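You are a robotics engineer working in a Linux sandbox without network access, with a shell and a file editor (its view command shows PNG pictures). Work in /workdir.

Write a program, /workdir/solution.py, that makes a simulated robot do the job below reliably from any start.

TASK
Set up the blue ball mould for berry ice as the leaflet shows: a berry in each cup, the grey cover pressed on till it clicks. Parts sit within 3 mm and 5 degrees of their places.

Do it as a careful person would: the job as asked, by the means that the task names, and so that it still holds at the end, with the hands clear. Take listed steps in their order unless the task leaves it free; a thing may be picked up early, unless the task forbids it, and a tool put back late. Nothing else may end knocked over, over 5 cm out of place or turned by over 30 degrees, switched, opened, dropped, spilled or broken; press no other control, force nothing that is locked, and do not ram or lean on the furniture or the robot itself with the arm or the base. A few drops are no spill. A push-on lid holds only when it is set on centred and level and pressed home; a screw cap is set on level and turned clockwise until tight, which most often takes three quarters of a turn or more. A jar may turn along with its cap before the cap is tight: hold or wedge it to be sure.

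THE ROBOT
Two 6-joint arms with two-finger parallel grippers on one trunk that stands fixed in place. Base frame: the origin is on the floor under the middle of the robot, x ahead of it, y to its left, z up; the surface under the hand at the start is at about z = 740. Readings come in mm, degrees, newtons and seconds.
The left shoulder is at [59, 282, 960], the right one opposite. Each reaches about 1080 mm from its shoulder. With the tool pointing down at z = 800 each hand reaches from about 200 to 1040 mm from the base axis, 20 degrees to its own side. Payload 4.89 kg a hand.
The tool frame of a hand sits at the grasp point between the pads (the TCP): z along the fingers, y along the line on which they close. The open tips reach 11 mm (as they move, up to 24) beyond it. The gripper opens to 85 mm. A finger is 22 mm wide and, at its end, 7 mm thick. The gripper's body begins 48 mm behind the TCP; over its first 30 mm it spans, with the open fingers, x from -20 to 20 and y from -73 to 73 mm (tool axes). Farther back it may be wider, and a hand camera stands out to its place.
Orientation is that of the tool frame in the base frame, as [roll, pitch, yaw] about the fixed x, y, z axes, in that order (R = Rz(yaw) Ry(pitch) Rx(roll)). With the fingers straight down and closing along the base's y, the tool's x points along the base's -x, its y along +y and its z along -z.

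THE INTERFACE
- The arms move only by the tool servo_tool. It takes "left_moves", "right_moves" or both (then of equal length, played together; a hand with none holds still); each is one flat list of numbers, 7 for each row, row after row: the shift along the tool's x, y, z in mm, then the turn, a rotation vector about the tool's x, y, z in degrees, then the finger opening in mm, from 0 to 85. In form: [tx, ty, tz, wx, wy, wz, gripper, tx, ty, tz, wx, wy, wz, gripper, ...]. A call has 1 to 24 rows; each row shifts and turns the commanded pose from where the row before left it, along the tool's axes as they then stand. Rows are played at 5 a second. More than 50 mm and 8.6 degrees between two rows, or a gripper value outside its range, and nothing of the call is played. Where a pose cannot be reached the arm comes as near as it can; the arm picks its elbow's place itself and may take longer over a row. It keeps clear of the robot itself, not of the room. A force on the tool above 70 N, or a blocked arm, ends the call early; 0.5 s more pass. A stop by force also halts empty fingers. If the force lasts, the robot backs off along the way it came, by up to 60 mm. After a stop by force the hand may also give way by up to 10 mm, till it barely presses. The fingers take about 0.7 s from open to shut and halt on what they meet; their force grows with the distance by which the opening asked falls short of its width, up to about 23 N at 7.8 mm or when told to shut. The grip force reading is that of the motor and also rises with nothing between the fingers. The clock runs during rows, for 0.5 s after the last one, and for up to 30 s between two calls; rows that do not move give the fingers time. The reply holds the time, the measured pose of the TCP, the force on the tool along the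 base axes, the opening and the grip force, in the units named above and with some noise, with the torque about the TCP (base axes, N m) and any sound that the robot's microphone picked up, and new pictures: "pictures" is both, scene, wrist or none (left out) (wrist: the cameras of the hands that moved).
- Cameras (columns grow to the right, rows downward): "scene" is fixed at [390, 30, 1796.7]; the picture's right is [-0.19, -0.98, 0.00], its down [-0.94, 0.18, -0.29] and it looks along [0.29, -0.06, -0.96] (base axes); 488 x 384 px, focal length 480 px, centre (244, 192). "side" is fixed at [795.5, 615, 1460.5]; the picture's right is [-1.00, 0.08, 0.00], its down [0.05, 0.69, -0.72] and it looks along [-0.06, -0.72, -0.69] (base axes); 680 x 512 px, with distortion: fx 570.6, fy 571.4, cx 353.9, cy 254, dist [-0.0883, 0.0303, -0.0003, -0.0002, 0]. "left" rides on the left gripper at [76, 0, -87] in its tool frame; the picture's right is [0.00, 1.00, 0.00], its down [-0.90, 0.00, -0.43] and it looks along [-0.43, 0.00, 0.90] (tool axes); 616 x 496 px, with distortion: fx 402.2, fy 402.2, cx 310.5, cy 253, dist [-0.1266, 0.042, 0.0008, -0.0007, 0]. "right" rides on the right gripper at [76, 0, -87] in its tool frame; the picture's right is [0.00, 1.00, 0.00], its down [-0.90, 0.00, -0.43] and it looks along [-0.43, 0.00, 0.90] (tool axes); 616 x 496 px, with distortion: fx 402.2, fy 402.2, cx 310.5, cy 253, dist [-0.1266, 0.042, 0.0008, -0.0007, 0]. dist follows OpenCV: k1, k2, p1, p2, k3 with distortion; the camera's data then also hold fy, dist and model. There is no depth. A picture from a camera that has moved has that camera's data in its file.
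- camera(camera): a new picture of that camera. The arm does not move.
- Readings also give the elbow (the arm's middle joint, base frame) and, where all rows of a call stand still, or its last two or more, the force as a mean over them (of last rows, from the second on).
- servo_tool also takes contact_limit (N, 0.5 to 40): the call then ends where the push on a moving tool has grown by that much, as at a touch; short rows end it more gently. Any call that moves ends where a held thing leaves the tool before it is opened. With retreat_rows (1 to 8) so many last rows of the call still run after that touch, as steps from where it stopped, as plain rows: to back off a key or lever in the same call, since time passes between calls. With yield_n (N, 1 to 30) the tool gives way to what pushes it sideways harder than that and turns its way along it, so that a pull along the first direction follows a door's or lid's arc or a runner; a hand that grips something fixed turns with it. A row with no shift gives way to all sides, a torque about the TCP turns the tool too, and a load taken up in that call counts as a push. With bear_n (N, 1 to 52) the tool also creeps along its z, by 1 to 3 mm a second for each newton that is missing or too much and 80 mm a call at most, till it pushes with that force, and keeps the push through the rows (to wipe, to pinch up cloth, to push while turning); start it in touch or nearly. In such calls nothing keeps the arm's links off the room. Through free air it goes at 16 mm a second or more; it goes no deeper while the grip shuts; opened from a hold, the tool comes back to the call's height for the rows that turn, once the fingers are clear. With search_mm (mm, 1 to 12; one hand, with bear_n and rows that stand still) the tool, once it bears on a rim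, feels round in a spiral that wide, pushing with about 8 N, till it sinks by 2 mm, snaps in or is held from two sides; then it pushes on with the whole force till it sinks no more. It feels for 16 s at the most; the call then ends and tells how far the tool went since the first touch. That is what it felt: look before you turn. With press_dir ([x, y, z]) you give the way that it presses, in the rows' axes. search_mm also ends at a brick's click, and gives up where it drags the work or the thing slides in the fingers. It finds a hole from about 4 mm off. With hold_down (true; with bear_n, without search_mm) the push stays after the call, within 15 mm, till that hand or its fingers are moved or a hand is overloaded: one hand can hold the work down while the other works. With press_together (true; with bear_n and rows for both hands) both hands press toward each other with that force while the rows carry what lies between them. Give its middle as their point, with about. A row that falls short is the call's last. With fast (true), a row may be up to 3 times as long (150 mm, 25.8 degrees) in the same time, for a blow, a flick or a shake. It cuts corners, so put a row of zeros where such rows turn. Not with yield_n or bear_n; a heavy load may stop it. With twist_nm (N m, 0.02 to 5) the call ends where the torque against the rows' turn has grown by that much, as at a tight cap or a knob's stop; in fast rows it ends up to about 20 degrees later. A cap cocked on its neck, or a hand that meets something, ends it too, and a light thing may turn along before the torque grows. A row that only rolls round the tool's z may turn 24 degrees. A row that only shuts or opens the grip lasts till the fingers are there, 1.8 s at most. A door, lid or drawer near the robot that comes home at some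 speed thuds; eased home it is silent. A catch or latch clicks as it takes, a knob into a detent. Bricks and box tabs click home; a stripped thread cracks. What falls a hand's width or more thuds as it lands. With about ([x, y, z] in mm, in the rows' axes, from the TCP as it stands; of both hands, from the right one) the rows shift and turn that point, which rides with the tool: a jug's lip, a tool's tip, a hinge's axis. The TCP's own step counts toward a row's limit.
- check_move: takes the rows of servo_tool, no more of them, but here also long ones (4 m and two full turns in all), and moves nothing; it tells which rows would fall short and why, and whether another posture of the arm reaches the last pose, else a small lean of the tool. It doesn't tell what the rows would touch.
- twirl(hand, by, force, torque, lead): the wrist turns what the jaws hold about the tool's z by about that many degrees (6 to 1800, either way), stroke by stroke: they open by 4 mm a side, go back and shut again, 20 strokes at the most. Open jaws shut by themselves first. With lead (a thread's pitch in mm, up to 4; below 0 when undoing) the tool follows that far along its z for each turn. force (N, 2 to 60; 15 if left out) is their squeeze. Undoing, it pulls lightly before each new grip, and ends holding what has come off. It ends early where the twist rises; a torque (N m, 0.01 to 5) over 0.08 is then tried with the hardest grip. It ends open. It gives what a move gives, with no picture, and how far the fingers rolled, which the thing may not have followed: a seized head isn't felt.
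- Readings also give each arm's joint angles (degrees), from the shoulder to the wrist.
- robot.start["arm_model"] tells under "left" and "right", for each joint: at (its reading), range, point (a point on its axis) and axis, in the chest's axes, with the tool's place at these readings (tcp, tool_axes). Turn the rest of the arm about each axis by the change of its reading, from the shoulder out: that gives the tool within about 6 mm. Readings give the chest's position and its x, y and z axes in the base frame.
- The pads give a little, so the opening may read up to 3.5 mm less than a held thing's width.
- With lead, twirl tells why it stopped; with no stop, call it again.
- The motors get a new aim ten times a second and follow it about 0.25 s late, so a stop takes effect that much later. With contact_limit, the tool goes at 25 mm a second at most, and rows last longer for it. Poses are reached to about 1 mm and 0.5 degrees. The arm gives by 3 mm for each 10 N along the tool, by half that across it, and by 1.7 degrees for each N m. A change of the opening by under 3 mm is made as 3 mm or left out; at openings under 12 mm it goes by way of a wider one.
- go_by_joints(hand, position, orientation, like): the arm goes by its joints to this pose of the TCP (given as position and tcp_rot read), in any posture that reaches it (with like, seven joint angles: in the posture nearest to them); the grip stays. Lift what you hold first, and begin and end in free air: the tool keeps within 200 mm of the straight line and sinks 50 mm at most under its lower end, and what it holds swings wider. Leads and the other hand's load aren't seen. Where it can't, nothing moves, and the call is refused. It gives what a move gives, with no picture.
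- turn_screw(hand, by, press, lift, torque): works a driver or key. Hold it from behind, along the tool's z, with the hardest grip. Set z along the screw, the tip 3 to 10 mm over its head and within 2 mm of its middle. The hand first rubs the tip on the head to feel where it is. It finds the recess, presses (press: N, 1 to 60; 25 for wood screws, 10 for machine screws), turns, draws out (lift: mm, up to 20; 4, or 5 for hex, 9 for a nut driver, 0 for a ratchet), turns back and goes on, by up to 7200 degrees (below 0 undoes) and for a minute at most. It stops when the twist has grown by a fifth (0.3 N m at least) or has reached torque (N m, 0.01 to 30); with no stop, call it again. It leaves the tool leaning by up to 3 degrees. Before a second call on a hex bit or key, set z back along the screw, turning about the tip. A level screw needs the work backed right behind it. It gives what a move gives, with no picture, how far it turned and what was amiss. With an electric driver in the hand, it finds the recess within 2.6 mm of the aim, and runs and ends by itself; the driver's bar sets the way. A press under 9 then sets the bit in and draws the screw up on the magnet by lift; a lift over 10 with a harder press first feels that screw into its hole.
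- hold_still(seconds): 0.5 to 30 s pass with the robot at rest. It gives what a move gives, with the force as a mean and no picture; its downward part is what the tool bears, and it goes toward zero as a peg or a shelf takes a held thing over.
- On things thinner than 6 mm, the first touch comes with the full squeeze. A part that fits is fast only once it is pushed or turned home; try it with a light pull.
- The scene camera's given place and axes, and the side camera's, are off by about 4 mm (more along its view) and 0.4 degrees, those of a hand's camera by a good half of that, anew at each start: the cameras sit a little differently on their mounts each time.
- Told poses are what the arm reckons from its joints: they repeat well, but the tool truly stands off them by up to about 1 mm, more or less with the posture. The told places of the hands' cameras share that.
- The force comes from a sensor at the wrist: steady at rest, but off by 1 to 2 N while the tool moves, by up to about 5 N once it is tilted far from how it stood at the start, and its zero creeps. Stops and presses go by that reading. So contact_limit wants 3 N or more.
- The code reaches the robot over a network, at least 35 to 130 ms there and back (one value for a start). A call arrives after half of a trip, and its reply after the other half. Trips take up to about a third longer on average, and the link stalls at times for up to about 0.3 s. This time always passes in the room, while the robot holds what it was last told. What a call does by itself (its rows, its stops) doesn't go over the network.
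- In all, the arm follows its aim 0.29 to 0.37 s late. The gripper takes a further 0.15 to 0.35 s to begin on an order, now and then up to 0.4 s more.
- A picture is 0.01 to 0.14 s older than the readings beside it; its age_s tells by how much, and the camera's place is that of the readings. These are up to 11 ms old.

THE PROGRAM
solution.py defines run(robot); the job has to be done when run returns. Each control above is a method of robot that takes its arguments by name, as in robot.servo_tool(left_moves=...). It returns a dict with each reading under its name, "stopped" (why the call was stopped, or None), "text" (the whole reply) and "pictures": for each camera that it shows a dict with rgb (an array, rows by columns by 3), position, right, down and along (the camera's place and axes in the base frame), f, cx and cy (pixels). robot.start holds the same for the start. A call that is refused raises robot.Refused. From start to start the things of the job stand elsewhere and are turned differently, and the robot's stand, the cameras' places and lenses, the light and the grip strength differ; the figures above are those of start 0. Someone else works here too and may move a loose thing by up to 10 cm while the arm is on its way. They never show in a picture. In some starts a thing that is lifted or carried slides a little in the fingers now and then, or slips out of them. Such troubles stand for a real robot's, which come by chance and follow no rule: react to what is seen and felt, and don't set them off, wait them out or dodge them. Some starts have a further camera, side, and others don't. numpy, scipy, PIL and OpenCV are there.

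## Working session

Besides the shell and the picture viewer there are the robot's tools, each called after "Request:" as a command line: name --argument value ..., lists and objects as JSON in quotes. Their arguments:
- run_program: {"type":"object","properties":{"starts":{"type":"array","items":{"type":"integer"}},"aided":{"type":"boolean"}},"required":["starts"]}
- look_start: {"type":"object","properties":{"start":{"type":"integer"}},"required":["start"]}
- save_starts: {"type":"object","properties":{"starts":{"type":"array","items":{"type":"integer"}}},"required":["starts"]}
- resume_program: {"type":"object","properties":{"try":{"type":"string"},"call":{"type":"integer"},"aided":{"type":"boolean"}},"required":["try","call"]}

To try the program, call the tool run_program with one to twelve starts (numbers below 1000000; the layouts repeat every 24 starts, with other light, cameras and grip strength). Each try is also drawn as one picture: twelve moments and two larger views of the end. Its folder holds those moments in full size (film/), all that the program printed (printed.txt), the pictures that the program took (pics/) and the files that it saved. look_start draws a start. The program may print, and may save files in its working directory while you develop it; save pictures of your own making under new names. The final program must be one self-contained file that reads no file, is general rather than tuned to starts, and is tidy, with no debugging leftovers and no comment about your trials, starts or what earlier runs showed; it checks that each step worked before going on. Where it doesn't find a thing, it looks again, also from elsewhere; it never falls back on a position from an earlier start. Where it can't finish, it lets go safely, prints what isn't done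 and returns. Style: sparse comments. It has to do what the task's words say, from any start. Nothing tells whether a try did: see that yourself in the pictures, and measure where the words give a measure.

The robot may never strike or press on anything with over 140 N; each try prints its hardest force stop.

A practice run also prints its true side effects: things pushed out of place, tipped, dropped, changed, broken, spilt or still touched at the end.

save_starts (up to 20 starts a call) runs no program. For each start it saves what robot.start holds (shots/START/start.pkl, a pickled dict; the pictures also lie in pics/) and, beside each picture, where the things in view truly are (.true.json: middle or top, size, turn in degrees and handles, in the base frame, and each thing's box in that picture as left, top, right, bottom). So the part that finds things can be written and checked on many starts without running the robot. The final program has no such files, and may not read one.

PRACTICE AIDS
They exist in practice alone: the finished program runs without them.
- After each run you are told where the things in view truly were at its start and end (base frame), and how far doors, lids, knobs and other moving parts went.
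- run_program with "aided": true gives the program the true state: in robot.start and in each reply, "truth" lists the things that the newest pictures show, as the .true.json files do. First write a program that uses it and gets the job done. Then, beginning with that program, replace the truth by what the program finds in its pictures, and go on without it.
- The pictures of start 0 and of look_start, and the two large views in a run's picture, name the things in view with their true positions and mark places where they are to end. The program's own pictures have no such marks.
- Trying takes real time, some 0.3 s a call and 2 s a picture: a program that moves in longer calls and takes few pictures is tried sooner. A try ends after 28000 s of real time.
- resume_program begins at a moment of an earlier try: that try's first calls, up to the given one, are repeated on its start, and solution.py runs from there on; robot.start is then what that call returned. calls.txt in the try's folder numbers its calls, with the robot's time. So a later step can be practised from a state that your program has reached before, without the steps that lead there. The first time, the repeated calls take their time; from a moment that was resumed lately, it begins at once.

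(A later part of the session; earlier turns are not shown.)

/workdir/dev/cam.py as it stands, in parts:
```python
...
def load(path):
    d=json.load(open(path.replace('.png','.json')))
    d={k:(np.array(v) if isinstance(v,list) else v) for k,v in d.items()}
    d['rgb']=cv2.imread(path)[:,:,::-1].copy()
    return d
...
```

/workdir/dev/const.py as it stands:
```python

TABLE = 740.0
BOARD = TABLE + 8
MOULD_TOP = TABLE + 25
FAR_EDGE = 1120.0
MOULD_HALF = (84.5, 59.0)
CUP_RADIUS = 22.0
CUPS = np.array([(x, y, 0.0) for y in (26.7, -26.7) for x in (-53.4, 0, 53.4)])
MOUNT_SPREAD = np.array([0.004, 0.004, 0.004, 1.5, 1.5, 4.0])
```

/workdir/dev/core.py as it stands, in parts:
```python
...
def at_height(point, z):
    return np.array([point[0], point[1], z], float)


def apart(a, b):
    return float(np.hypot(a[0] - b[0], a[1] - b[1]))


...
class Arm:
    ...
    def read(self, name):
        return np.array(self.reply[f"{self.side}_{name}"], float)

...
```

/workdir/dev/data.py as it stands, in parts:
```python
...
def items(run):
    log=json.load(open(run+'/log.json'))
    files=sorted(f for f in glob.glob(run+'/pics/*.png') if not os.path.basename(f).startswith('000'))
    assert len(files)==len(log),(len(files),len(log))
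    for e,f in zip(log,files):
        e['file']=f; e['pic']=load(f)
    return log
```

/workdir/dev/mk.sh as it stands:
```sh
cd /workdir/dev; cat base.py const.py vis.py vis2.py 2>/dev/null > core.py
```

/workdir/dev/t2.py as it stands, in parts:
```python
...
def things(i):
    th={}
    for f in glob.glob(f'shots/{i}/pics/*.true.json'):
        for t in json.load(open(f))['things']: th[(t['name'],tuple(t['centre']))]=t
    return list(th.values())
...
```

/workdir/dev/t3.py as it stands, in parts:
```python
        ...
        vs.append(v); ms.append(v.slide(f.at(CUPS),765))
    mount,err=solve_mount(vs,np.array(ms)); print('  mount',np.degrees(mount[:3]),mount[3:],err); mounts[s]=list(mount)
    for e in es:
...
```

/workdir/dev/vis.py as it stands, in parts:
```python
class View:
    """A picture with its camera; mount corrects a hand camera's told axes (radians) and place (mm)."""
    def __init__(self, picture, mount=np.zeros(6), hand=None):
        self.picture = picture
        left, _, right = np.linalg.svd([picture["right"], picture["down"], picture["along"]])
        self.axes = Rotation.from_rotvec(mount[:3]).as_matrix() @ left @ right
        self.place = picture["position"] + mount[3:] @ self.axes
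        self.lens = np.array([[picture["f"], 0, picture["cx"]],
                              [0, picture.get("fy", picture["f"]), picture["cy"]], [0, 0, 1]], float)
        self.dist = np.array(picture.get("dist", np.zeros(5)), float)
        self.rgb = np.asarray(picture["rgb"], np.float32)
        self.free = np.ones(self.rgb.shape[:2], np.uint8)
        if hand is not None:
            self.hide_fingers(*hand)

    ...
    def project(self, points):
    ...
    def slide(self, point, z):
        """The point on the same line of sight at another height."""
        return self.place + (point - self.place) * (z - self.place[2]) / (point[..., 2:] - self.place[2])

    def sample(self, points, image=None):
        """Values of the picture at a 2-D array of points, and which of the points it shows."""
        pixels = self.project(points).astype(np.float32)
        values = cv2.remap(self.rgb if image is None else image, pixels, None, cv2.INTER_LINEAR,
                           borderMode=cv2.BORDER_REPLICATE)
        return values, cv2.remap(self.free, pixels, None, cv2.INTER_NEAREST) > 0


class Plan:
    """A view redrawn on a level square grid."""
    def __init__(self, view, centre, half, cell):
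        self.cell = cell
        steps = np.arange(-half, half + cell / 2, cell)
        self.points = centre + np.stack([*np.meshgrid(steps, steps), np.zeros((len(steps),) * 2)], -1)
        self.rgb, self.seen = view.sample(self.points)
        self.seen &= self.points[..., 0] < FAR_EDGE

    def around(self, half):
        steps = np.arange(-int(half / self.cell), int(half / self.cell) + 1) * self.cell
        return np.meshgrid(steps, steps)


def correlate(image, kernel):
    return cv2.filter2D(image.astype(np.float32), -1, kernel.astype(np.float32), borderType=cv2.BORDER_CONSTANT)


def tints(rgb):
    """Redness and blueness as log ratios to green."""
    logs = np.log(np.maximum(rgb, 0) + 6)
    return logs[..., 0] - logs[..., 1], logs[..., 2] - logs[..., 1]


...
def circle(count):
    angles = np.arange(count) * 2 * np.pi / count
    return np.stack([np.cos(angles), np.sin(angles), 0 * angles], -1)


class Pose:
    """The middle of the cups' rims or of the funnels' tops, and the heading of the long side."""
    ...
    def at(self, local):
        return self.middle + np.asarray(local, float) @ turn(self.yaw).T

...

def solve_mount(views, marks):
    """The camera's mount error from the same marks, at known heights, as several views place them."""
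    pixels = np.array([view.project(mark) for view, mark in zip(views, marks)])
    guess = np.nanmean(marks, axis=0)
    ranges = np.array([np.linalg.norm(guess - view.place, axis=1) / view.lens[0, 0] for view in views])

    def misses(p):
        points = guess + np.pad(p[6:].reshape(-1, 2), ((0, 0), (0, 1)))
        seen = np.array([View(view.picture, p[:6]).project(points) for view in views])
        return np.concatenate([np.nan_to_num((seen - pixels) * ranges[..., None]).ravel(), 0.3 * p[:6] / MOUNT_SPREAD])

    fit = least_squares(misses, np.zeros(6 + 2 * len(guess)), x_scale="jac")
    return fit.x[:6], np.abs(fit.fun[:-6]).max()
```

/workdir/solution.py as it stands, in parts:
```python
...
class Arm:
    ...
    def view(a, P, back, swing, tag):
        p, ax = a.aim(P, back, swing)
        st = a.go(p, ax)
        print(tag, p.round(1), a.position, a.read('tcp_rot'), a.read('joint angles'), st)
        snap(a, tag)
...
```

```bash
cd /workdir; python3 - <<'E'
s=open('dev/vis.py').read()
a=s.index('def solve_mount')
s=s[:a]+'''def solve_mount(views, marks, shape, z):
    """The camera's mount error, and the largest miss, from where several views put the marks of one level shape."""
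    pixels = np.array([view.project(mark) for view, mark in zip(views, marks)])
    middle, side = marks[0].mean(axis=0), marks[0][-1] - marks[0][0]
    yaw = np.degrees(np.arctan2(side[1], side[0]) - np.arctan2(*(shape[-1] - shape[0])[1::-1]))
    scales = np.array([np.linalg.norm(middle - view.place) / view.lens[0, 0] for view in views])

    def misses(p):
        points = Pose([p[6], p[7], z], yaw + p[8]).at(shape)
        seen = np.array([View(view.picture, p[:6]).project(points) for view in views])
        return np.append((seen - pixels) * scales[:, None, None], [*(0.3 * p[:6] / MOUNT_SPREAD), 0.01 * p[8]])

    fit = least_squares(misses, [0, 0, 0, 0, 0, 0, *middle[:2], 0], x_scale="jac")
    return fit.x[:6], np.abs(fit.fun[:-7]).max()
'''
s=s.replace("""        self.free = np.ones""","""        self.white = np.percentile(self.rgb[::8, ::8].max(-1), 85)
        self.free = np.ones""")
open('dev/vis.py','w').write(s)
s=open('dev/const.py').read()
s=s.replace("(26.7, -26.7) for x in (-53.4, 0, 53.4)","(26.65, -26.65) for x in (-53.3, 0, 53.3)")
s=s.replace("FAR_EDGE = 1120.0","WORK_AREA = (480.0, 1110.0)\nBERRY_RADIUS = 11.0")
open('dev/const.py','w').write(s)
s=open('dev/vis.py').read()
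s=s.replace("self.seen &= self.points[..., 0] < FAR_EDGE","self.seen &= (self.points[..., 0] > WORK_AREA[0]) & (self.points[..., 0] < WORK_AREA[1])")
open('dev/vis.py','w').write(s)
s=open('dev/t3.py').read()
s=s.replace("solve_mount(vs,np.array(ms))","solve_mount(vs,ms,CUPS,765)")
open('dev/t3.py','w').write(s)
E
cat > dev/vis2.py <<'E'


def berry_colours(view, rgb):
    red, blue = tints(rgb)
    return {"raspberry": (red > 0.6) & (rgb[..., 0] > 0.17 * view.white) & (blue > -0.15),
            "blackberry": (rgb.max(-1) < 0.36 * view.white) & (red > -0.08) & (red < 0.65) & (blue > -0.08),
            "gooseberry": (blue < -0.4 - np.maximum(4 * red, 0)) & (rgb[..., 1] > 0.2 * view.white)}


def spot_berries(view, near, half):
    """Round patches of a berry's colour and size as (kind, point on its line of sight), the clearest first."""
    plan = Plan(view, at_height(near, BOARD + 7), half, max(0.7, half / 350))
    distance = np.hypot(*plan.around(20))
    core, halo = distance < 8.5, (distance > 15) & (distance < 20)
    found = []
    for kind, mask in berry_colours(view, cv2.GaussianBlur(plan.rgb, None, 1 / plan.cell)).items():
        mask &= plan.seen
        score = correlate(mask, core / core.sum() - 1.5 * halo / halo.sum())
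        while score.max() > 0.55:
            best, middle = score.max(), plan.points[np.unravel_index(score.argmax(), score.shape)]
            for _ in range(3):
                patch = mask & (np.linalg.norm(plan.points - middle, axis=-1) < 14)
                middle = plan.points[patch].mean(axis=0)
            score[np.linalg.norm(plan.points - middle, axis=-1) < 18] = 0
            found.append((best, kind, middle))
    return [(kind, middle, best) for best, kind, middle in sorted(found, key=lambda item: -item[0])]
E
sh dev/mk.sh; python3 dev/t3.py | grep -v mount | cut -c1-40 | paste - - - - - | cut -c1-220; cat > dev/t5.py <<'E'
from t3 import *
from t2 import things
import pickle
tot=miss=false=0; sc=[]
for i in range(24):
    s=pickle.load(open(f'shots/{i}/start.pkl','rb')); th=[t for t in things(i) if 'frozen' in t['name']]
    for cam,p in s['pictures'].items():
        hand=None
        if cam in('left','right'): hand=(np.array(s[cam+'_position']),Rotation.from_euler('xyz',s[cam+'_tcp_rot'],degrees=True).as_matrix(),85)
        v=View(p,hand=hand); t0=time.time(); F=spot_berries(v,[800,-150],520); dt=time.time()-t0
        vis=[t for t in json.load(open(f'shots/{i}/pics/000_{cam}.true.json'))['things'] if 'frozen' in t['name']]
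        used=set()
        for t in th:
            c=np.array(t['centre']); m=[j for j,f in enumerate(F) if f[0] in t['name'] and apart(v.slide(f[1],c[2]),c)<19]
            used|=set(m)
            if m: sc.append((cam,F[m[0]][2]))
            if any(u['centre']==t['centre'] for u in vis) and v.sample((c+circle(12)*11)[None])[1].all():
                tot+=1
                if not m: miss+=1; print('miss',i,cam,t['name'],c,v.project(c))
        for j,f in enumerate(F):
            if j not in used: false+=1; print('false',i,cam,f[0],f[1],round(f[2],2),v.project(f[1]))
print(tot,miss,false,dt)
for cam in ('scene','side','left','right'): print(cam,np.percentile([b for a,b in sc if a==cam],[0,5,25,50]))
E
python3 dev/t5.py
```

```text
2 [773.0, -262.0, 753.0] -49.0 scene [ 7	   -> [0.28 0.59 0.07] -0.43 r 22.063402	   -> [0.38 0.75 0.21] -0.42 r 22.068104	   -> [ 0.31  0.81 -0.07] -0.39 r 22.059	   -> [ 0.14  0.72 -0.06] -0.42 r 22.075
3 [862.0, -260.0, 753.0] -24.0 scene [ 8	   -> [-1.09 -0.34 -0.29] -0.38 r 22.053	   -> [-1.12 -0.42  0.18] -0.31 r 22.066	   -> [-1.02 -0.43  0.14] -0.37 r 22.042	   -> [-1.04 -0.26 -0.25] -0.39 r 22.063
6 [726.0, -204.0, 753.0] 103.0 scene [ 7	   -> [-0.19  0.09 -0.14] -0.22 r 21.965	   -> [-0.26  0.14  0.12] -0.21 r 22.010	   -> [-0.23  0.11 -0.08] -0.22 r 21.993	   -> [-0.19  0.16  0.04] -0.22 r 22.009
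8 [747.0, -133.0, 753.0] 160.0 scene [ 7	   -> [-0.18 -1.22 -0.04] -0.76 r 22.025	   -> [-0.3  -1.31 -0.01] -0.75 r 22.048	   -> [-0.2  -1.36 -0.04] -0.75 r 22.033	   -> [-0.21 -1.27  0.11] -0.76 r 22.033
16 [909.0, -167.0, 753.0] 132.0 scene [ 	   -> [ 1.65 -0.2  -0.  ] 0.65 r 21.9870	   -> [ 1.73 -0.25  0.04] 0.64 r 22.0309	   -> [ 1.79 -0.11 -0.09] 0.66 r 22.0091	   -> [ 1.58 -0.02  0.03] 0.64 r 22.0240
22 [841.0, -235.0, 753.0] -24.0 scene [ 	   -> [ 0.95 -1.43 -0.14] 0.1 r 22.03751	   -> [ 0.99 -1.57  0.04] 0.08 r 22.0560	   -> [ 1.07 -1.42 -0.09] 0.12 r 22.0442	   -> [ 0.84 -1.43  0.06] 0.09 r 22.0424
false 0 scene blackberry [1021.27  -94.34  755.  ] 0.97 [245.37  66.9 ]
false 0 scene blackberry [ 724.28 -312.    755.  ] 0.6 [362.07 162.23]
false 0 scene blackberry [ 982.66 -241.98  755.  ] 0.56 [307.29  70.53]
false 0 right blackberry [1046.65   21.19  755.  ] 0.7 [468.75 490.3 ]
false 0 right blackberry [ 933.91 -222.53  755.  ] 0.63 [301.69 443.26]
false 0 right blackberry [1038.13 -289.29  755.  ] 0.61 [255.84 490.66]
false 0 right blackberry [1004.74 -112.11  755.  ] 0.56 [381.56 475.82]
false 0 right blackberry [1044.42  -44.73  755.  ] 0.55 [424.95 491.25]
false 0 side blackberry [ 972.38 -325.13  755.  ] 0.73 [231.05 189.64]
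false 0 side blackberry [1075.08  -66.19  755.  ] 0.7 [159.13 285.51]
false 0 side blackberry [937.94  10.94 755.  ] 0.7 [236.44 315.84]
false 0 side blackberry [ 934.81 -151.55  755.  ] 0.63 [244.31 246.89]
false 0 side blackberry [ 958.04 -481.02  755.  ] 0.6 [243.06 146.87]
false 0 side blackberry [ 918.97 -299.11  755.  ] 0.58 [256.75 196.18]
false 0 side blackberry [1004.15 -198.25  755.  ] 0.56 [208.74 231.86]
false 0 side blackberry [ 488.32 -496.6   755.  ] 0.56 [449.16 134.22]
false 0 side blackberry [1050.64  -61.9   755.  ] 0.56 [173.06 286.58]
false 0 side blackberry [ 484.99 -544.83  755.  ] 0.55 [446.44 123.22]
false 0 side blackberry [ 981.74 -253.4   755.  ] 0.55 [223.31 212.4 ]
false 1 scene blackberry [1087.91 -172.73  755.  ] 0.95 [255.36  67.35]
false 1 scene blackberry [ 572.09 -366.18  755.  ] 0.82 [340.89 259.52]
false 1 scene blackberry [593.98 347.83 755.  ] 0.77 [ 51.49 259.21]
false 1 scene blackberry [ 557.59 -420.44  755.  ] 0.77 [363.3  264.82]
false 1 scene blackberry [559.46 331.08 755.  ] 0.73 [ 57.59 273.24]
false 1 scene blackberry [1050.62 -486.56  755.  ] 0.69 [373.1   77.08]
false 1 scene blackberry [ 489.63 -583.24  755.  ] 0.65 [432.26 291.12]
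false 1 scene blackberry [ 646.87 -519.53  755.  ] 0.64 [399.95 227.43]
false 1 scene blackberry [ 995.74 -358.98  755.  ] 0.6 [326.81  97.76]
false 1 scene blackberry [704.82 335.89 755.  ] 0.59 [ 58.58 214.48]
false 1 scene blackberry [ 584.43 -419.6   755.  ] 0.59 [362.09 253.82]
false 1 right blackberry [1001.66 -294.49  755.  ] 0.65 [347.33 447.63]
false 1 right blackberry [1101.13  -83.97  755.  ] 0.63 [471.45 483.74]
false 1 right blackberry [1092.55 -480.81  755.  ] 0.63 [229.17 483.69]
false 1 right blackberry [1100.31 -113.61  755.  ] 0.61 [454.06 484.2 ]
false 1 side blackberry [1088.14 -125.67  755.  ] 0.72 [483.99 220.06]
false 1 side blackberry [581.85 -26.41 755.  ] 0.62 [244.73 236.91]
false 1 side blackberry [ 991.32 -288.71  755.  ] 0.61 [478.7  279.69]
false 1 side blackberry [650.64 360.44 755.  ] 0.57 [248.25 141.85]
false 1 side blackberry [598.47  99.26 755.  ] 0.56 [243.49 201.45]
false 1 side blackberry [1103.86  -63.74  755.  ] 0.56 [477.37 202.56]
false 2 scene blackberry [1039.01  -93.93  755.  ] 0.72 [255.22  69.96]
false 2 scene blackberry [ 942.05 -239.07  755.  ] 0.61 [309.54 117.35]
false 2 scene blackberry [606.58 350.3  755.  ] 0.6 [  6.9  201.91]
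false 2 scene blackberry [1015.89 -622.31  755.  ] 0.58 [483.75 121.04]
false 2 right blackberry [1072.84 -253.19  755.  ] 0.68 [448.64 441.78]
false 2 side blackberry [ 977.05 -461.11  755.  ] 0.75 [200.22 176.33]
false 2 side blackberry [1027.49  -83.59  755.  ] 0.75 [212.39 325.75]
false 2 side blackberry [938.4  -20.53 755.  ] 0.69 [263.92 340.76]
false 2 side blackberry [ 945.51 -319.99  755.  ] 0.65 [226.91 221.12]
false 2 side gooseberry [1085.45 -620.88  755.  ] 0.64 [143.14 138.  ]
false 2 side raspberry [1075.84 -372.71  755.  ] 0.61 [163.83 217.87]
false 2 side blackberry [1056.48  -81.97  755.  ] 0.61 [198.19 330.62]
false 2 side blackberry [1080.72 -496.55  755.  ] 0.6 [152.95 176.26]
false 2 side blackberry [1100.81 -102.34  755.  ] 0.6 [174.24 328.01]
false 2 side blackberry [ 974.37 -306.06  755.  ] 0.58 [215.26 229.67]
false 2 side blackberry [1076.41  -82.25  755.  ] 0.58 [188.25 333.36]
false 2 side blackberry [ 951.61 -120.07  755.  ] 0.56 [245.39 299.51]
false 3 scene blackberry [ 663.49 -460.85  755.  ] 0.82 [361.33 153.06]
false 3 scene blackberry [748.63 280.77 755.  ] 0.78 [133.58 340.34]
false 3 scene blackberry [ 741.25 -546.9   755.  ] 0.71 [358.59 115.26]
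false 3 scene blackberry [750.88 363.62 755.  ] 0.65 [105.54 367.46]
false 3 scene blackberry [ 593.82 -552.6   755.  ] 0.61 [402.62 146.89]
false 3 right blackberry [1058.79 -118.65  755.  ] 0.72 [427.74 461.46]
false 3 right blackberry [1068.36  -65.02  755.  ] 0.58 [462.43 464.21]
false 3 right blackberry [1051.58 -275.89  755.  ] 0.58 [319.35 460.51]
false 3 side blackberry [1050.81 -260.5   755.  ] 0.78 [462.7  251.22]
false 3 side blackberry [855.01 277.14 755.  ] 0.76 [255.08 162.4 ]
false 3 side blackberry [1059.45 -175.97  755.  ] 0.66 [439.54 228.79]
false 3 side blackberry [1065.36 -156.27  755.  ] 0.61 [436.06 223.38]
false 3 side blackberry [878.   323.62 755.  ] 0.6 [256.67 152.89]
false 3 side blackberry [1058.81 -107.57  755.  ] 0.58 [419.41 213.24]
false 3 side blackberry [1052.72 -207.56  755.  ] 0.55 [446.45 237.39]
false 4 scene blackberry [1076.3 -467.2  755. ] 0.76 [381.61 170.59]
false 4 scene blackberry [611.   334.26 755.  ] 0.7 [  3.22 193.12]
false 4 scene blackberry [1009.66 -282.42  755.  ] 0.6 [302.46 162.88]
false 4 scene blackberry [1020.48 -203.95  755.  ] 0.55 [275.72 147.72]
false 4 scene blackberry [600.49 325.58 755.  ] 0.55 [  3.26 198.06]
false 4 side blackberry [1103.49 -239.39  755.  ] 0.84 [207.79 202.95]
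false 4 side blackberry [1070.81 -376.94  755.  ] 0.74 [255.09 163.14]
false 4 side blackberry [ 996.15 -373.49  755.  ] 0.71 [285.65 173.56]
false 4 side blackberry [1006.91 -224.52  755.  ] 0.7 [246.12 222.07]
false 4 side blackberry [536.76 -98.09 755.  ] 0.67 [462.02 360.67]
false 4 side blackberry [ 994.   -300.29  755.  ] 0.63 [270.17 197.54]
false 4 side blackberry [1064.01 -537.38  755.  ] 0.61 [291.65 119.01]
false 4 side blackberry [631.13 -80.44 755.  ] 0.59 [403.84 350.02]
false 4 side blackberry [490.56 -21.47 755.  ] 0.56 [476.9  412.47]
false 4 side blackberry [1000.93 -246.6   755.  ] 0.56 [254.29 215.07]
false 4 side blackberry [1033.53 -236.96  755.  ] 0.55 [237.43 213.73]
false 5 scene blackberry [ 545.79 -660.68  755.  ] 0.98 [451.56 176.97]
false 5 scene blackberry [ 713.77 -488.07  755.  ] 0.73 [361.8  160.09]
false 5 scene blackberry [ 725.57 -436.72  755.  ] 0.65 [343.88 166.  ]
false 5 scene blackberry [1047.12 -185.2   755.  ] 0.64 [202.56 121.1 ]
false 5 scene blackberry [ 691.58 -380.03  755.  ] 0.63 [334.21 186.32]
false 5 scene blackberry [ 775.67 -458.16  755.  ] 0.59 [339.33 148.01]
false 5 scene blackberry [593.89 359.27 755.  ] 0.58 [100.45 377.19]
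false 5 scene blackberry [599.64  87.25 755.  ] 0.57 [200.13 311.52]
false 5 scene blackberry [ 673.23 -463.59  755.  ] 0.56 [363.62 176.19]
false 5 scene blackberry [1067.56 -380.08  755.  ] 0.56 [257.3   83.81]
false 5 scene blackberry [ 705.93 -631.89  755.  ] 0.56 [405.36 136.9 ]
false 5 right blackberry [1059.64  -63.97  755.  ] 0.66 [462.98 463.29]
false 5 right blackberry [1053.46 -185.54  755.  ] 0.65 [383.75 463.16]
false 5 right blackberry [1061.31 -166.83  755.  ] 0.55 [395.65 466.2 ]
false 5 side blackberry [1029.84 -264.14  755.  ] 0.74 [520.85 273.95]
false 5 side blackberry [780.27 357.28 755.  ] 0.57 [284.21 116.45]
false 6 scene blackberry [1084.13 -114.83  755.  ] 0.72 [262.31  57.01]
false 6 scene blackberry [ 491.31 -410.02  755.  ] 0.66 [333.64 333.44]
false 6 scene blackberry [1062.59 -432.19  755.  ] 0.63 [389.84  93.75]
false 6 scene blackberry [ 492.14 -495.96  755.  ] 0.63 [373.05 342.78]
false 6 scene blackberry [ 655.42 -370.79  755.  ] 0.62 [330.84 254.59]
false 6 scene blackberry [ 562.99 -318.16  755.  ] 0.61 [298.93 290.2 ]
false 6 scene blackberry [ 562.24 -281.64  755.  ] 0.6 [282.59 286.57]
false 6 scene blackberry [ 488.81 -476.19  755.  ] 0.56 [363.68 342.11]
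false 6 scene blackberry [1059.13 -270.88  755.  ] 0.56 [323.28  80.35]
false 6 right blackberry [1014.34 -101.09  755.  ] 0.65 [446.17 448.46]
false 6 right blackberry [1007.03 -254.35  755.  ] 0.58 [348.24 447.77]
false 6 right blackberry [1016.71  -78.35  755.  ] 0.57 [460.1  448.91]
false 6 side blackberry [1065.73  -72.77  755.  ] 0.66 [498.94 233.97]
false 7 scene blackberry [1098.68 -239.08  755.  ] 0.64 [300.23  53.31]
false 7 scene blackberry [1100.2   -78.78  755.  ] 0.63 [249.04  72.41]
false 7 scene blackberry [ 658.82 -346.82  755.  ] 0.59 [406.29 173.84]
false 7 scene blackberry [ 764.81 -488.    755.  ] 0.57 [432.91 120.74]
false 7 scene blackberry [613.67 298.78 755.  ] 0.55 [186.89 287.04]
false 7 right blackberry [1055.98  -32.26  755.  ] 0.72 [412.92 433.84]
false 7 right blackberry [1069.29   37.85  755.  ] 0.66 [456.27 438.29]
false 7 right blackberry [1100.75   37.89  755.  ] 0.61 [452.65 451.56]
false 7 right blackberry [1095.31   -7.98  755.  ] 0.6 [424.84 450.28]
false 7 left blackberry [1071.99   91.61  755.  ] 0.67 [161.14 474.02]
false 7 left blackberry [1088.09  142.63  755.  ] 0.63 [196.05 481.83]
false 7 left blackberry [1097.74   85.77  755.  ] 0.61 [160.61 484.29]
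false 7 left blackberry [1100.87  114.88  755.  ] 0.61 [179.5  486.27]
false 7 side blackberry [ 776.84 -662.58  755.  ] 0.67 [489.84 129.76]
false 7 side blackberry [1099.37 -249.7   755.  ] 0.66 [334.07 168.53]
false 7 side blackberry [ 804.6 -663.4  755. ] 0.64 [482.26 126.12]
false 7 side blackberry [558.62 140.7  755.  ] 0.62 [423.11 356.84]
false 7 side blackberry [1045.52 -105.83  755.  ] 0.61 [321.32 207.38]
false 7 side blackberry [762.51 159.87 755.  ] 0.61 [351.55 322.77]
false 7 side blackberry [1099.33  -91.36  755.  ] 0.59 [303.5  202.63]
false 7 side blackberry [ 637.53 -567.48  755.  ] 0.58 [516.45 166.62]
false 7 side blackberry [ 715.22 -410.67  755.  ] 0.57 [470.48 188.56]
false 8 scene blackberry [1059.95 -150.86  755.  ] 0.82 [285.15  91.84]
false 8 scene blackberry [540.79 298.38 755.  ] 0.71 [ 10.37 251.62]
false 8 scene blackberry [584.12 335.62 755.  ] 0.68 [  2.66 226.97]
false 8 scene blackberry [1044.34 -307.69  755.  ] 0.6 [350.4  116.13]
false 8 scene blackberry [538.9  223.73 755.  ] 0.59 [ 43.18 262.9 ]
false 8 scene blackberry [1057.81 -467.44  755.  ] 0.57 [421.49 129.86]
false 8 scene blackberry [529.   261.83 755.  ] 0.56 [ 24.25 262.14]
false 8 scene blackberry [540.46 243.27 755.  ] 0.55 [ 34.76 259.44]
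false 8 right blackberry [1002.17 -204.06  755.  ] 0.71 [301.45 455.24]
false 8 right blackberry [ 991.93 -296.51  755.  ] 0.67 [242.22 450.42]
false 8 right blackberry [ 993.27 -259.16  755.  ] 0.64 [266.1  451.33]
false 8 side blackberry [1067.04    5.89  755.  ] 0.69 [438.88 219.97]
false 8 side blackberry [1098.14 -403.6   755.  ] 0.67 [615.79 315.58]
false 8 side blackberry [ 982.98 -118.33  755.  ] 0.64 [446.99 258.1 ]
false 8 side blackberry [1098.92 -275.3   755.  ] 0.63 [555.12 278.64]
false 8 side blackberry [1002.07 -479.88  755.  ] 0.62 [618.7  364.21]
false 8 side blackberry [1097.27  -96.02  755.  ] 0.61 [483.99 236.58]
false 8 side blackberry [1097.48 -224.59  755.  ] 0.56 [533.06 265.93]
false 9 scene blackberry [1052.19  -20.71  755.  ] 0.88 [229.81  37.63]
false 9 scene blackberry [1003.74    0.77  755.  ] 0.69 [221.29  56.06]
false 9 scene blackberry [1024.16 -142.21  755.  ] 0.64 [280.79  46.68]
false 9 scene blackberry [ 766.34 -374.4   755.  ] 0.61 [388.33 145.74]
false 9 scene blackberry [960.75 -65.77 755.  ] 0.59 [249.8  71.7]
false 9 scene blackberry [1014.93 -337.16  755.  ] 0.59 [362.32  47.87]
false 9 scene blackberry [ 708.74 -427.26  755.  ] 0.59 [414.38 169.32]
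false 9 scene blackberry [ 950.09 -150.3   755.  ] 0.58 [285.75  74.8 ]
false 9 scene blackberry [ 840.15 -455.05  755.  ] 0.56 [419.91 114.47]
false 9 scene blackberry [ 681.27 -423.89  755.  ] 0.56 [414.28 181.16]
false 9 scene blackberry [ 732.51 -292.07  755.  ] 0.56 [353.46 161.01]
false 9 right blackberry [ 950.73 -137.04  755.  ] 0.69 [412.07 404.55]
false 9 right blackberry [1100.16  -45.02  755.  ] 0.66 [458.34 472.22]
false 9 right blackberry [1088.33 -101.83  755.  ] 0.65 [423.21 468.69]
false 9 right blackberry [ 951.66 -240.27  755.  ] 0.6 [334.77 406.06]
false 9 right blackberry [1068.97 -143.97  755.  ] 0.56 [397.12 461.31]
false 9 right blackberry [1078.  -195.9  755. ] 0.55 [361.84 465.8 ]
false 9 side blackberry [1009.39 -140.21  755.  ] 0.73 [134.57 268.9 ]
false 9 side blackberry [944.46 -97.21 755.  ] 0.73 [173.46 279.36]
false 9 side blackberry [ 987.97 -277.94  755.  ] 0.65 [146.91 217.61]
false 9 side blackberry [ 989.06 -243.63  755.  ] 0.58 [146.35 229.1 ]
false 9 side blackberry [ 935.19 -243.48  755.  ] 0.57 [175.65 224.28]
false 10 scene raspberry [1083.23 -168.52  755.  ] 1.0 [169.14 333.75]
false 10 scene blackberry [1079.34 -286.69  755.  ] 1.0 [124.98 332.28]
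false 10 scene gooseberry [1075.97 -405.35  755.  ] 1.0 [ 80.64 331.01]
false 10 scene blackberry [ 580.53 -193.18  755.  ] 0.73 [161.11 146.6 ]
false 10 scene blackberry [ 485.44 -478.02  755.  ] 0.63 [ 56.6  111.79]
false 10 scene blackberry [986.44 -41.6  755.  ] 0.62 [216.67 297.31]
false 10 scene blackberry [ 584.12 -120.43  755.  ] 0.62 [187.91 147.92]
false 10 scene blackberry [ 953.7  -351.89  755.  ] 0.6 [101.11 285.02]
false 10 scene blackberry [ 925.94 -223.99  755.  ] 0.58 [148.83 274.63]
false 10 scene blackberry [945.5   35.56 755.  ] 0.58 [245.44 281.95]
false 10 scene blackberry [1079.62 -314.93  755.  ] 0.55 [114.42 332.39]
false 10 right blackberry [951.12 -65.62 755.  ] 0.65 [364.46 405.87]
false 10 right blackberry [ 964.92 -144.75  755.  ] 0.64 [304.54 413.5 ]
false 10 right blackberry [1105.18    2.88  755.  ] 0.58 [402.06 476.84]
false 10 right blackberry [990.92 -55.01 755.  ] 0.57 [370.15 426.43]
false 10 right blackberry [1059.98 -356.86  755.  ] 0.56 [161.39 455.95]
< truncated lines 202-233 >
... 755.  ] 0.58 [394.94 183.8 ]
false 12 scene blackberry [1030.16 -171.55  755.  ] 0.57 [266.56  82.04]
false 12 scene blackberry [1089.99 -301.68  755.  ] 0.56 [294.19  48.63]
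false 12 right blackberry [1059.19   49.93  755.  ] 0.78 [474.43 492.09]
false 12 right blackberry [1047.1  -108.62  755.  ] 0.65 [366.08 490.82]
false 12 right blackberry [1046.13 -174.94  755.  ] 0.64 [318.91 490.97]
false 12 right blackberry [1047.3  -276.37  755.  ] 0.6 [246.68 490.98]
false 12 side blackberry [490.62 169.31 755.  ] 0.9 [439.01 401.14]
false 12 side blackberry [736.2 228.5 755. ] 0.83 [316.45 358.06]
false 12 side blackberry [ 681.1  -379.23  755.  ] 0.74 [486.3  190.03]
false 12 side blackberry [1100.3  -324.03  755.  ] 0.71 [333.97 136.21]
false 12 side blackberry [616.07 341.1  755.  ] 0.7 [331.52 435.27]
false 12 side blackberry [533.95 170.81 755.  ] 0.67 [419.1  389.86]
false 12 side blackberry [1072.42  -34.81  755.  ] 0.63 [271.05 206.53]
false 12 side blackberry [1035.04 -171.21  755.  ] 0.61 [318.43 179.8 ]
false 12 side blackberry [1096.06  -50.06  755.  ] 0.61 [267.58 198.59]
false 12 side blackberry [1100.8  -163.98  755.  ] 0.6 [295.66 170.78]
false 12 side blackberry [1045.41  -23.02  755.  ] 0.6 [276.66 214.38]
false 13 scene blackberry [1079.31   22.66  755.  ] 0.81 [283.32 107.26]
false 13 scene blackberry [ 697.67 -207.26  755.  ] 0.72 [283.09 266.77]
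false 13 scene blackberry [1036.46   57.54  755.  ] 0.61 [264.61 112.67]
false 13 scene blackberry [ 984.6  -130.49  755.  ] 0.61 [314.06 160.88]
false 13 scene blackberry [1016.03 -185.56  755.  ] 0.58 [337.85 162.07]
false 13 scene blackberry [993.29 -42.78 755.  ] 0.58 [287.57 142.26]
false 13 scene blackberry [ 693.62 -228.5   755.  ] 0.57 [289.67 272.86]
false 13 right blackberry [ 995.73 -120.13  755.  ] 0.72 [436.23 450.17]
false 13 right blackberry [1077.2  -179.78  755.  ] 0.61 [382.08 491.18]
false 13 left blackberry [1055.7    90.78  755.  ] 0.63 [141.06 490.15]
false 13 side blackberry [530.06 194.88 755.  ] 0.83 [523.23 380.2 ]
false 13 side blackberry [1037.89 -219.96  755.  ] 0.83 [178.82 207.02]
false 13 side blackberry [522.77 290.54 755.  ] 0.82 [548.89 442.05]
false 13 side blackberry [ 989.08 -214.03  755.  ] 0.78 [206.01 206.61]
false 13 side blackberry [1034.55 -379.16  755.  ] 0.71 [184.1  147.76]
false 13 side blackberry [498.84 214.44 755.  ] 0.68 [547.96 389.45]
false 13 side blackberry [532.59 236.65 755.  ] 0.68 [530.22 406.86]
false 13 side blackberry [1023.56    0.56  755.  ] 0.66 [182.43 308.08]
false 13 side blackberry [ 537.14 -662.18  755.  ] 0.63 [406.46  46.57]
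false 13 side blackberry [1038.28 -186.66  755.  ] 0.6 [177.81 220.8 ]
false 13 side blackberry [1020.64  -25.03  755.  ] 0.59 [184.78 294.62]
false 13 side blackberry [993.91 -63.58 755.  ] 0.58 [201.87 273.66]
false 14 scene blackberry [ 577.9  -117.39  755.  ] 0.92 [283. 265.]
false 14 scene blackberry [1020.17   10.48  755.  ] 0.84 [207.83  95.55]
false 14 scene blackberry [ 490.14 -214.3   755.  ] 0.66 [332.84 300.06]
false 14 scene blackberry [1000.18 -310.72  755.  ] 0.65 [335.64  89.69]
false 14 scene blackberry [ 995.63 -146.6   755.  ] 0.64 [271.25  97.86]
false 14 scene blackberry [ 491.81 -253.6   755.  ] 0.63 [350.53 297.18]
false 14 scene blackberry [ 965.99 -303.67  755.  ] 0.58 [335.25 101.99]
false 14 scene blackberry [ 584.73 -224.69  755.  ] 0.58 [330.12 256.51]
false 14 scene blackberry [ 671.63 -191.98  755.  ] 0.57 [309.54 220.65]
false 14 scene blackberry [933.37 -40.24 755.  ] 0.55 [231.61 124.63]
false 14 scene blackberry [ 999.8  -113.87  755.  ] 0.55 [258.07  97.71]
false 14 right blackberry [963.98  21.18 755.  ] 0.71 [430.09 467.45]
false 14 right blackberry [971.63  71.42 755.  ] 0.7 [464.26 469.52]
false 14 right blackberry [967.06  47.66 755.  ] 0.56 [448.36 468.15]
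false 14 left blackberry [953.39  51.92 755.  ] 0.78 [171.19 428.07]
false 14 side blackberry [ 934.32 -116.46  755.  ] 0.7 [470.65 260.81]
false 14 side blackberry [940.2  -14.85 755.  ] 0.61 [455.28 229.73]
false 14 side blackberry [561.6  274.06 755.  ] 0.61 [270.99 179.83]
false 14 side blackberry [934.13 -81.14 755.  ] 0.57 [464.12 249.7 ]
false 14 side blackberry [548.2  197.23 755.  ] 0.55 [269.05 198.49]
false 15 scene blackberry [1072.48   27.68  755.  ] 0.91 [235.85  55.86]
false 15 scene blackberry [ 752.02 -497.18  755.  ] 0.74 [482.49 157.54]
false 15 scene blackberry [ 824.84 -342.08  755.  ] 0.71 [408.85 135.34]
false 15 right blackberry [1098.65 -105.19  755.  ] 0.76 [372.77 456.36]
false 15 right blackberry [1002.28  -11.69  755.  ] 0.69 [446.51 408.63]
false 15 right blackberry [ 991.22 -106.65  755.  ] 0.67 [378.06 404.35]
false 15 right blackberry [1098.61 -155.14  755.  ] 0.61 [338.82 456.78]
false 15 right blackberry [1098.08 -285.03  755.  ] 0.6 [250.24 456.2 ]
false 15 right blackberry [1022.82  -79.27  755.  ] 0.58 [395.88 420.42]
false 15 left blackberry [1011.65   77.4   755.  ] 0.99 [149.28 491.93]
false 15 side blackberry [ 491.93 -660.6   755.  ] 0.8 [312.64  54.76]
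false 15 side blackberry [ 979.41 -188.32  755.  ] 0.72 [168.13 237.88]
false 15 side blackberry [1020.26 -347.26  755.  ] 0.71 [134.96 190.34]
false 15 side blackberry [1019.15 -184.94  755.  ] 0.7 [148.8  245.48]
false 15 side blackberry [1075.54   49.46  755.  ] 0.69 [141.67 356.23]
false 15 side blackberry [1095.67   50.21  755.  ] 0.68 [130.19 360.76]
false 15 side blackberry [ 521.28 -552.56  755.  ] 0.62 [316.75  79.28]
false 15 side blackberry [1035.61  -45.77  755.  ] 0.59 [153.8  304.27]
false 15 side blackberry [ 860.96 -295.26  755.  ] 0.55 [212.4  184.44]
false 16 scene blackberry [ 594.   -178.31  755.  ] 0.79 [274.04 271.2 ]
false 16 scene blackberry [ 491.03 -274.46  755.  ] 0.75 [328.92 309.52]
false 16 scene blackberry [1094.77 -236.74  755.  ] 0.73 [253.13  74.18]
false 16 scene blackberry [ 605.52 -220.6   755.  ] 0.65 [291.7  262.28]
false 16 scene blackberry [752.26 362.75 755.  ] 0.64 [ 19.8  249.88]
false 16 scene blackberry [1073.01  -90.54  755.  ] 0.62 [197.67  91.42]
false 16 scene blackberry [ 492.16 -305.1   755.  ] 0.6 [342.73 306.06]
false 16 scene blackberry [1062.82 -175.35  755.  ] 0.58 [231.76  89.03]
false 16 scene blackberry [1098.15 -338.22  755.  ] 0.57 [291.79  66.31]
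false 16 right blackberry [1080.72  -19.17  755.  ] 0.75 [415.66 488.29]
false 16 right blackberry [1093.93   42.07  755.  ] 0.69 [450.03 491.62]
false 16 right blackberry [1088.32  -72.82  755.  ] 0.57 [383.43 491.91]
false 16 right blackberry [1086.42   17.72  755.  ] 0.56 [436.74 489.54]
false 16 side blackberry [680.53 152.6  755.  ] 0.73 [209.79 236.45]
false 16 side blackberry [1052.8  -166.04  755.  ] 0.67 [444.9  238.61]
false 16 side blackberry [720.97 301.36 755.  ] 0.65 [193.91 198.84]
false 16 side blackberry [1067.92  -66.85  755.  ] 0.62 [416.56 214.41]
false 16 side blackberry [695.85 364.48 755.  ] 0.62 [171.64 191.11]
false 16 side blackberry [1061.82  -11.64  755.  ] 0.57 [397.29 204.35]
false 16 side blackberry [723.33 349.51 755.  ] 0.57 [185.21 189.62]
false 17 scene blackberry [1076.5  -108.77  755.  ] 0.91 [267.46  75.08]
false 17 scene blackberry [ 711.59 -258.23  755.  ] 0.74 [302.5  200.02]
false 17 scene blackberry [ 550.22 -480.44  755.  ] 0.62 [374.58 267.41]
false 17 scene blackberry [1050.58 -262.6   755.  ] 0.6 [317.    89.78]
false 17 scene blackberry [1049.36 -424.44  755.  ] 0.6 [370.56  97.25]
false 17 scene blackberry [ 797.25 -326.73  755.  ] 0.57 [329.31 174.37]
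false 17 right blackberry [1001.45 -222.43  755.  ] 0.84 [352.01 442.65]
false 17 right blackberry [1020.55 -131.47  755.  ] 0.69 [424.4  451.46]
false 17 right blackberry [1097.42 -297.37  755.  ] 0.64 [291.4  490.27]
false 17 right blackberry [1097.65 -433.62  755.  ] 0.58 [189.62 488.1 ]
false 17 side blackberry [ 812.22 -664.48  755.  ] 0.8 [514.29 127.41]
false 17 side blackberry [ 833.4 -583.   755. ] 0.73 [484.3  138.58]
false 17 side blackberry [ 834.57 -451.74  755.  ] 0.63 [444.83 165.14]
false 17 side blackberry [1097.89 -307.78  755.  ] 0.6 [309.66 137.95]
false 17 side blackberry [904.11 323.44 755.  ] 0.57 [ 90.66 365.68]
false 17 side blackberry [1043.89 -169.01  755.  ] 0.56 [275.58 179.22]
false 18 scene blackberry [492.49 289.95 755.  ] 0.67 [ 98.17 326.92]
false 18 scene blackberry [554.52 295.86 755.  ] 0.62 [ 91.81 301.08]
false 18 scene blackberry [667.31 287.42 755.  ] 0.62 [ 88.47 254.07]
false 18 scene blackberry [ 731.84 -478.27  755.  ] 0.58 [378.87 161.17]
false 18 scene blackberry [ 947.54 -295.35  755.  ] 0.56 [289.22 101.45]
false 18 scene blackberry [ 654.94 -371.05  755.  ] 0.56 [347.6  198.67]
false 18 scene blackberry [ 939.02 -234.04  755.  ] 0.56 [267.81 109.17]
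false 18 right blackberry [ 940.64 -235.53  755.  ] 0.58 [401.88 433.16]
false 18 left blackberry [975.98 -62.7  755.  ] 0.81 [173.4  442.67]
false 18 left blackberry [970.57 -78.27 755.  ] 0.59 [162.72 439.91]
false 18 side blackberry [957.75 -77.03 755.  ] 0.76 [189.34 272.32]
false 18 side blackberry [ 569.64 -378.12  755.  ] 0.66 [422.53 208.09]
false 18 side blackberry [ 939.6  -266.19  755.  ] 0.66 [238.36 215.48]
false 18 side blackberry [ 950.13 -187.64  755.  ] 0.64 [218.1  237.08]
false 18 side blackberry [ 940.98 -239.96  755.  ] 0.64 [232.79 222.57]
false 18 side blackberry [ 571.03 -607.09  755.  ] 0.62 [433.43 156.82]
false 18 side blackberry [ 614.75 -424.66  755.  ] 0.61 [404.7  193.89]
false 18 side blackberry [ 733.31 -564.96  755.  ] 0.61 [365.03 157.64]
false 18 side blackberry [ 602.85 -275.01  755.  ] 0.59 [399.37 234.55]
false 18 side blackberry [ 548.06 -660.27  755.  ] 0.59 [444.76 147.88]
false 18 side blackberry [ 947.28 -207.41  755.  ] 0.55 [223.48 231.44]
false 19 scene blackberry [ 591.03 -252.99  755.  ] 0.68 [171.65 170.22]
false 19 scene raspberry [1105.94 -155.07  755.  ] 0.61 [221.47 343.14]
false 19 scene blackberry [ 488.63 -370.38  755.  ] 0.59 [129.92 140.9 ]
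false 19 scene blackberry [ 632.3  -373.56  755.  ] 0.59 [132.62 188.09]
false 19 scene blackberry [ 562.22 -316.73  755.  ] 0.57 [149.66 163.  ]
false 19 right blackberry [1059.88 -264.42  755.  ] 0.65 [316.4 489.5]
false 19 right blackberry [1060.31 -316.73  755.  ] 0.62 [276.25 489.6 ]
false 19 left blackberry [969.45  -5.3  755.  ] 0.8 [ 32.15 362.59]
false 19 side blackberry [1098.18  222.61  755.  ] 0.8 [ 83.71 269.98]
false 19 side blackberry [1009.89 -396.32  755.  ] 0.67 [345.37 143.56]
false 19 side blackberry [970.43   5.99 755.  ] 0.66 [230.2  234.33]
false 19 side blackberry [1105.79 -147.41  755.  ] 0.61 [234.9  177.11]
false 19 side blackberry [1037.53  -97.25  755.  ] 0.6 [242.54 197.87]
false 19 side blackberry [1076.36 -284.29  755.  ] 0.59 [289.5  154.94]
false 19 side blackberry [1024.46 -215.97  755.  ] 0.59 [287.54 174.74]
false 19 side blackberry [1086.41  227.51  755.  ] 0.56 [ 85.56 274.01]
false 20 scene blackberry [ 776.36 -175.86  755.  ] 0.74 [259.31 248.31]
false 20 scene blackberry [1092.78 -327.97  755.  ] 0.56 [342.96 166.83]
false 20 scene blackberry [1091.07 -169.61  755.  ] 0.56 [290.94 151.67]
false 20 scene blackberry [1030.67 -217.83  755.  ] 0.55 [300.72 173.77]
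false 20 side blackberry [1100.94 -250.82  755.  ] 0.75 [272.52 183.3 ]
false 20 side blackberry [1099.84 -411.38  755.  ] 0.67 [308.04 138.88]
false 20 side blackberry [1039.87  -90.78  755.  ] 0.67 [260.6  245.15]
false 20 side blackberry [1031.07 -242.68  755.  ] 0.64 [302.09 194.76]
false 20 side blackberry [491.04 163.47 755.  ] 0.62 [533.5  488.31]
false 20 side blackberry [1062.51 -105.08  755.  ] 0.59 [253.51 236.49]
false 20 side blackberry [ 522.04 -208.3   755.  ] 0.58 [560.42 284.19]
false 20 side blackberry [1098.9  -215.65  755.  ] 0.57 [264.97 194.35]
false 20 side blackberry [1099.48 -175.42  755.  ] 0.56 [254.66 207.12]
false 21 scene blackberry [1088.04  -45.28  755.  ] 0.88 [209.76  46.29]
false 21 scene blackberry [ 573.98 -662.87  755.  ] 0.8 [482.8  211.09]
false 21 scene blackberry [488.08 336.3  755.  ] 0.77 [ 80.49 299.3 ]
false 21 scene blackberry [ 836.83 -501.69  755.  ] 0.72 [399.4  117.05]
false 21 scene blackberry [593.02 324.54 755.  ] 0.68 [ 82.15 254.76]
false 21 scene blackberry [ 996.91 -175.45  755.  ] 0.62 [263.9   73.21]
false 21 scene blackberry [ 999.07 -240.13  755.  ] 0.59 [288.58  69.41]
false 21 scene blackberry [590.19 301.77 755.  ] 0.59 [ 91.6  254.72]
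false 21 scene blackberry [563.77 328.52 755.  ] 0.58 [ 81.41 267.08]
false 21 scene blackberry [519.37 242.46 755.  ] 0.56 [118.44 281.03]
false 21 right blackberry [1098.17 -159.64  755.  ] 0.77 [469.7  481.54]
false 21 side blackberry [1017.89 -286.48  755.  ] 0.61 [152.52 263.41]
false 21 side blackberry [ 981.4  -135.25  755.  ] 0.57 [177.1  302.64]
false 22 scene blackberry [1076.29 -218.64  755.  ] 0.68 [355.73 167.41]
false 22 scene blackberry [ 544.16 -191.    755.  ] 0.6 [158.92 283.11]
false 22 scene blackberry [1080.9  -159.73  755.  ] 0.56 [342.07 147.89]
false 22 scene blackberry [1085.63 -129.84  755.  ] 0.56 [336.07 137.7 ]
false 22 side blackberry [1089.53 -140.21  755.  ] 0.7 [292.39 225.67]
false 22 side blackberry [ 645.2  -354.68  755.  ] 0.69 [500.18 279.72]
false 22 side blackberry [603.66 183.67 755.  ] 0.64 [346.69 470.72]
false 22 side blackberry [1075.25 -223.77  755.  ] 0.63 [321.84 208.49]
false 22 side blackberry [1085.93  -85.84  755.  ] 0.62 [276.44 240.32]
false 22 side blackberry [ 638.56 -391.89  755.  ] 0.6 [512.32 271.17]
false 22 side blackberry [1093.85  -34.89  755.  ] 0.6 [257.75 251.65]
false 22 side blackberry [631.37  74.56 755.  ] 0.58 [375.04 420.21]
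false 22 side blackberry [ 732.55 -514.6   755.  ] 0.57 [510.12 216.6 ]
false 22 side blackberry [ 545.05 -658.76  755.  ] 0.57 [609.01 224.9 ]
false 22 side blackberry [513.27 177.86 755.  ] 0.57 [384.62 502.24]
false 22 side blackberry [570.59 241.88 755.  ] 0.56 [337.76 506.32]
false 22 side blackberry [1082.49 -160.24  755.  ] 0.56 [300.61 222.34]
false 22 side blackberry [ 730.25 -493.75  755.  ] 0.55 [505.8  222.23]
false 23 scene blackberry [ 665.99 -255.01  755.  ] 0.75 [275.4  310.48]
false 23 scene blackberry [ 511.53 -123.11  755.  ] 0.69 [190.29 327.28]
false 23 scene blackberry [ 633.06 -100.51  755.  ] 0.69 [216.28 280.36]
false 23 scene blackberry [1020.02 -156.79  755.  ] 0.62 [327.39 178.17]
false 23 scene blackberry [ 526.33 -317.23  755.  ] 0.62 [259.77 378.08]
false 23 right blackberry [1052.99  -74.42  755.  ] 0.62 [402.51 473.06]
false 23 right blackberry [1066.12  -45.65  755.  ] 0.61 [421.76 478.27]
false 23 side blackberry [ 490.77 -430.94  755.  ] 0.85 [382.45  72.5 ]
false 23 side blackberry [597.61 255.15 755.  ] 0.75 [476.6  368.84]
false 23 side blackberry [628.67 326.94 755.  ] 0.72 [478.65 415.88]
false 23 side blackberry [630.11 304.89 755.  ] 0.64 [471.89 403.47]
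422 0 433 0.7583904266357422
scene [0.67 0.89 1.   1.  ]
side [0.69 0.74 0.94 1.  ]
left [0.64 0.85 0.99 1.  ]
right [0.58 0.74 0.93 0.99]
```

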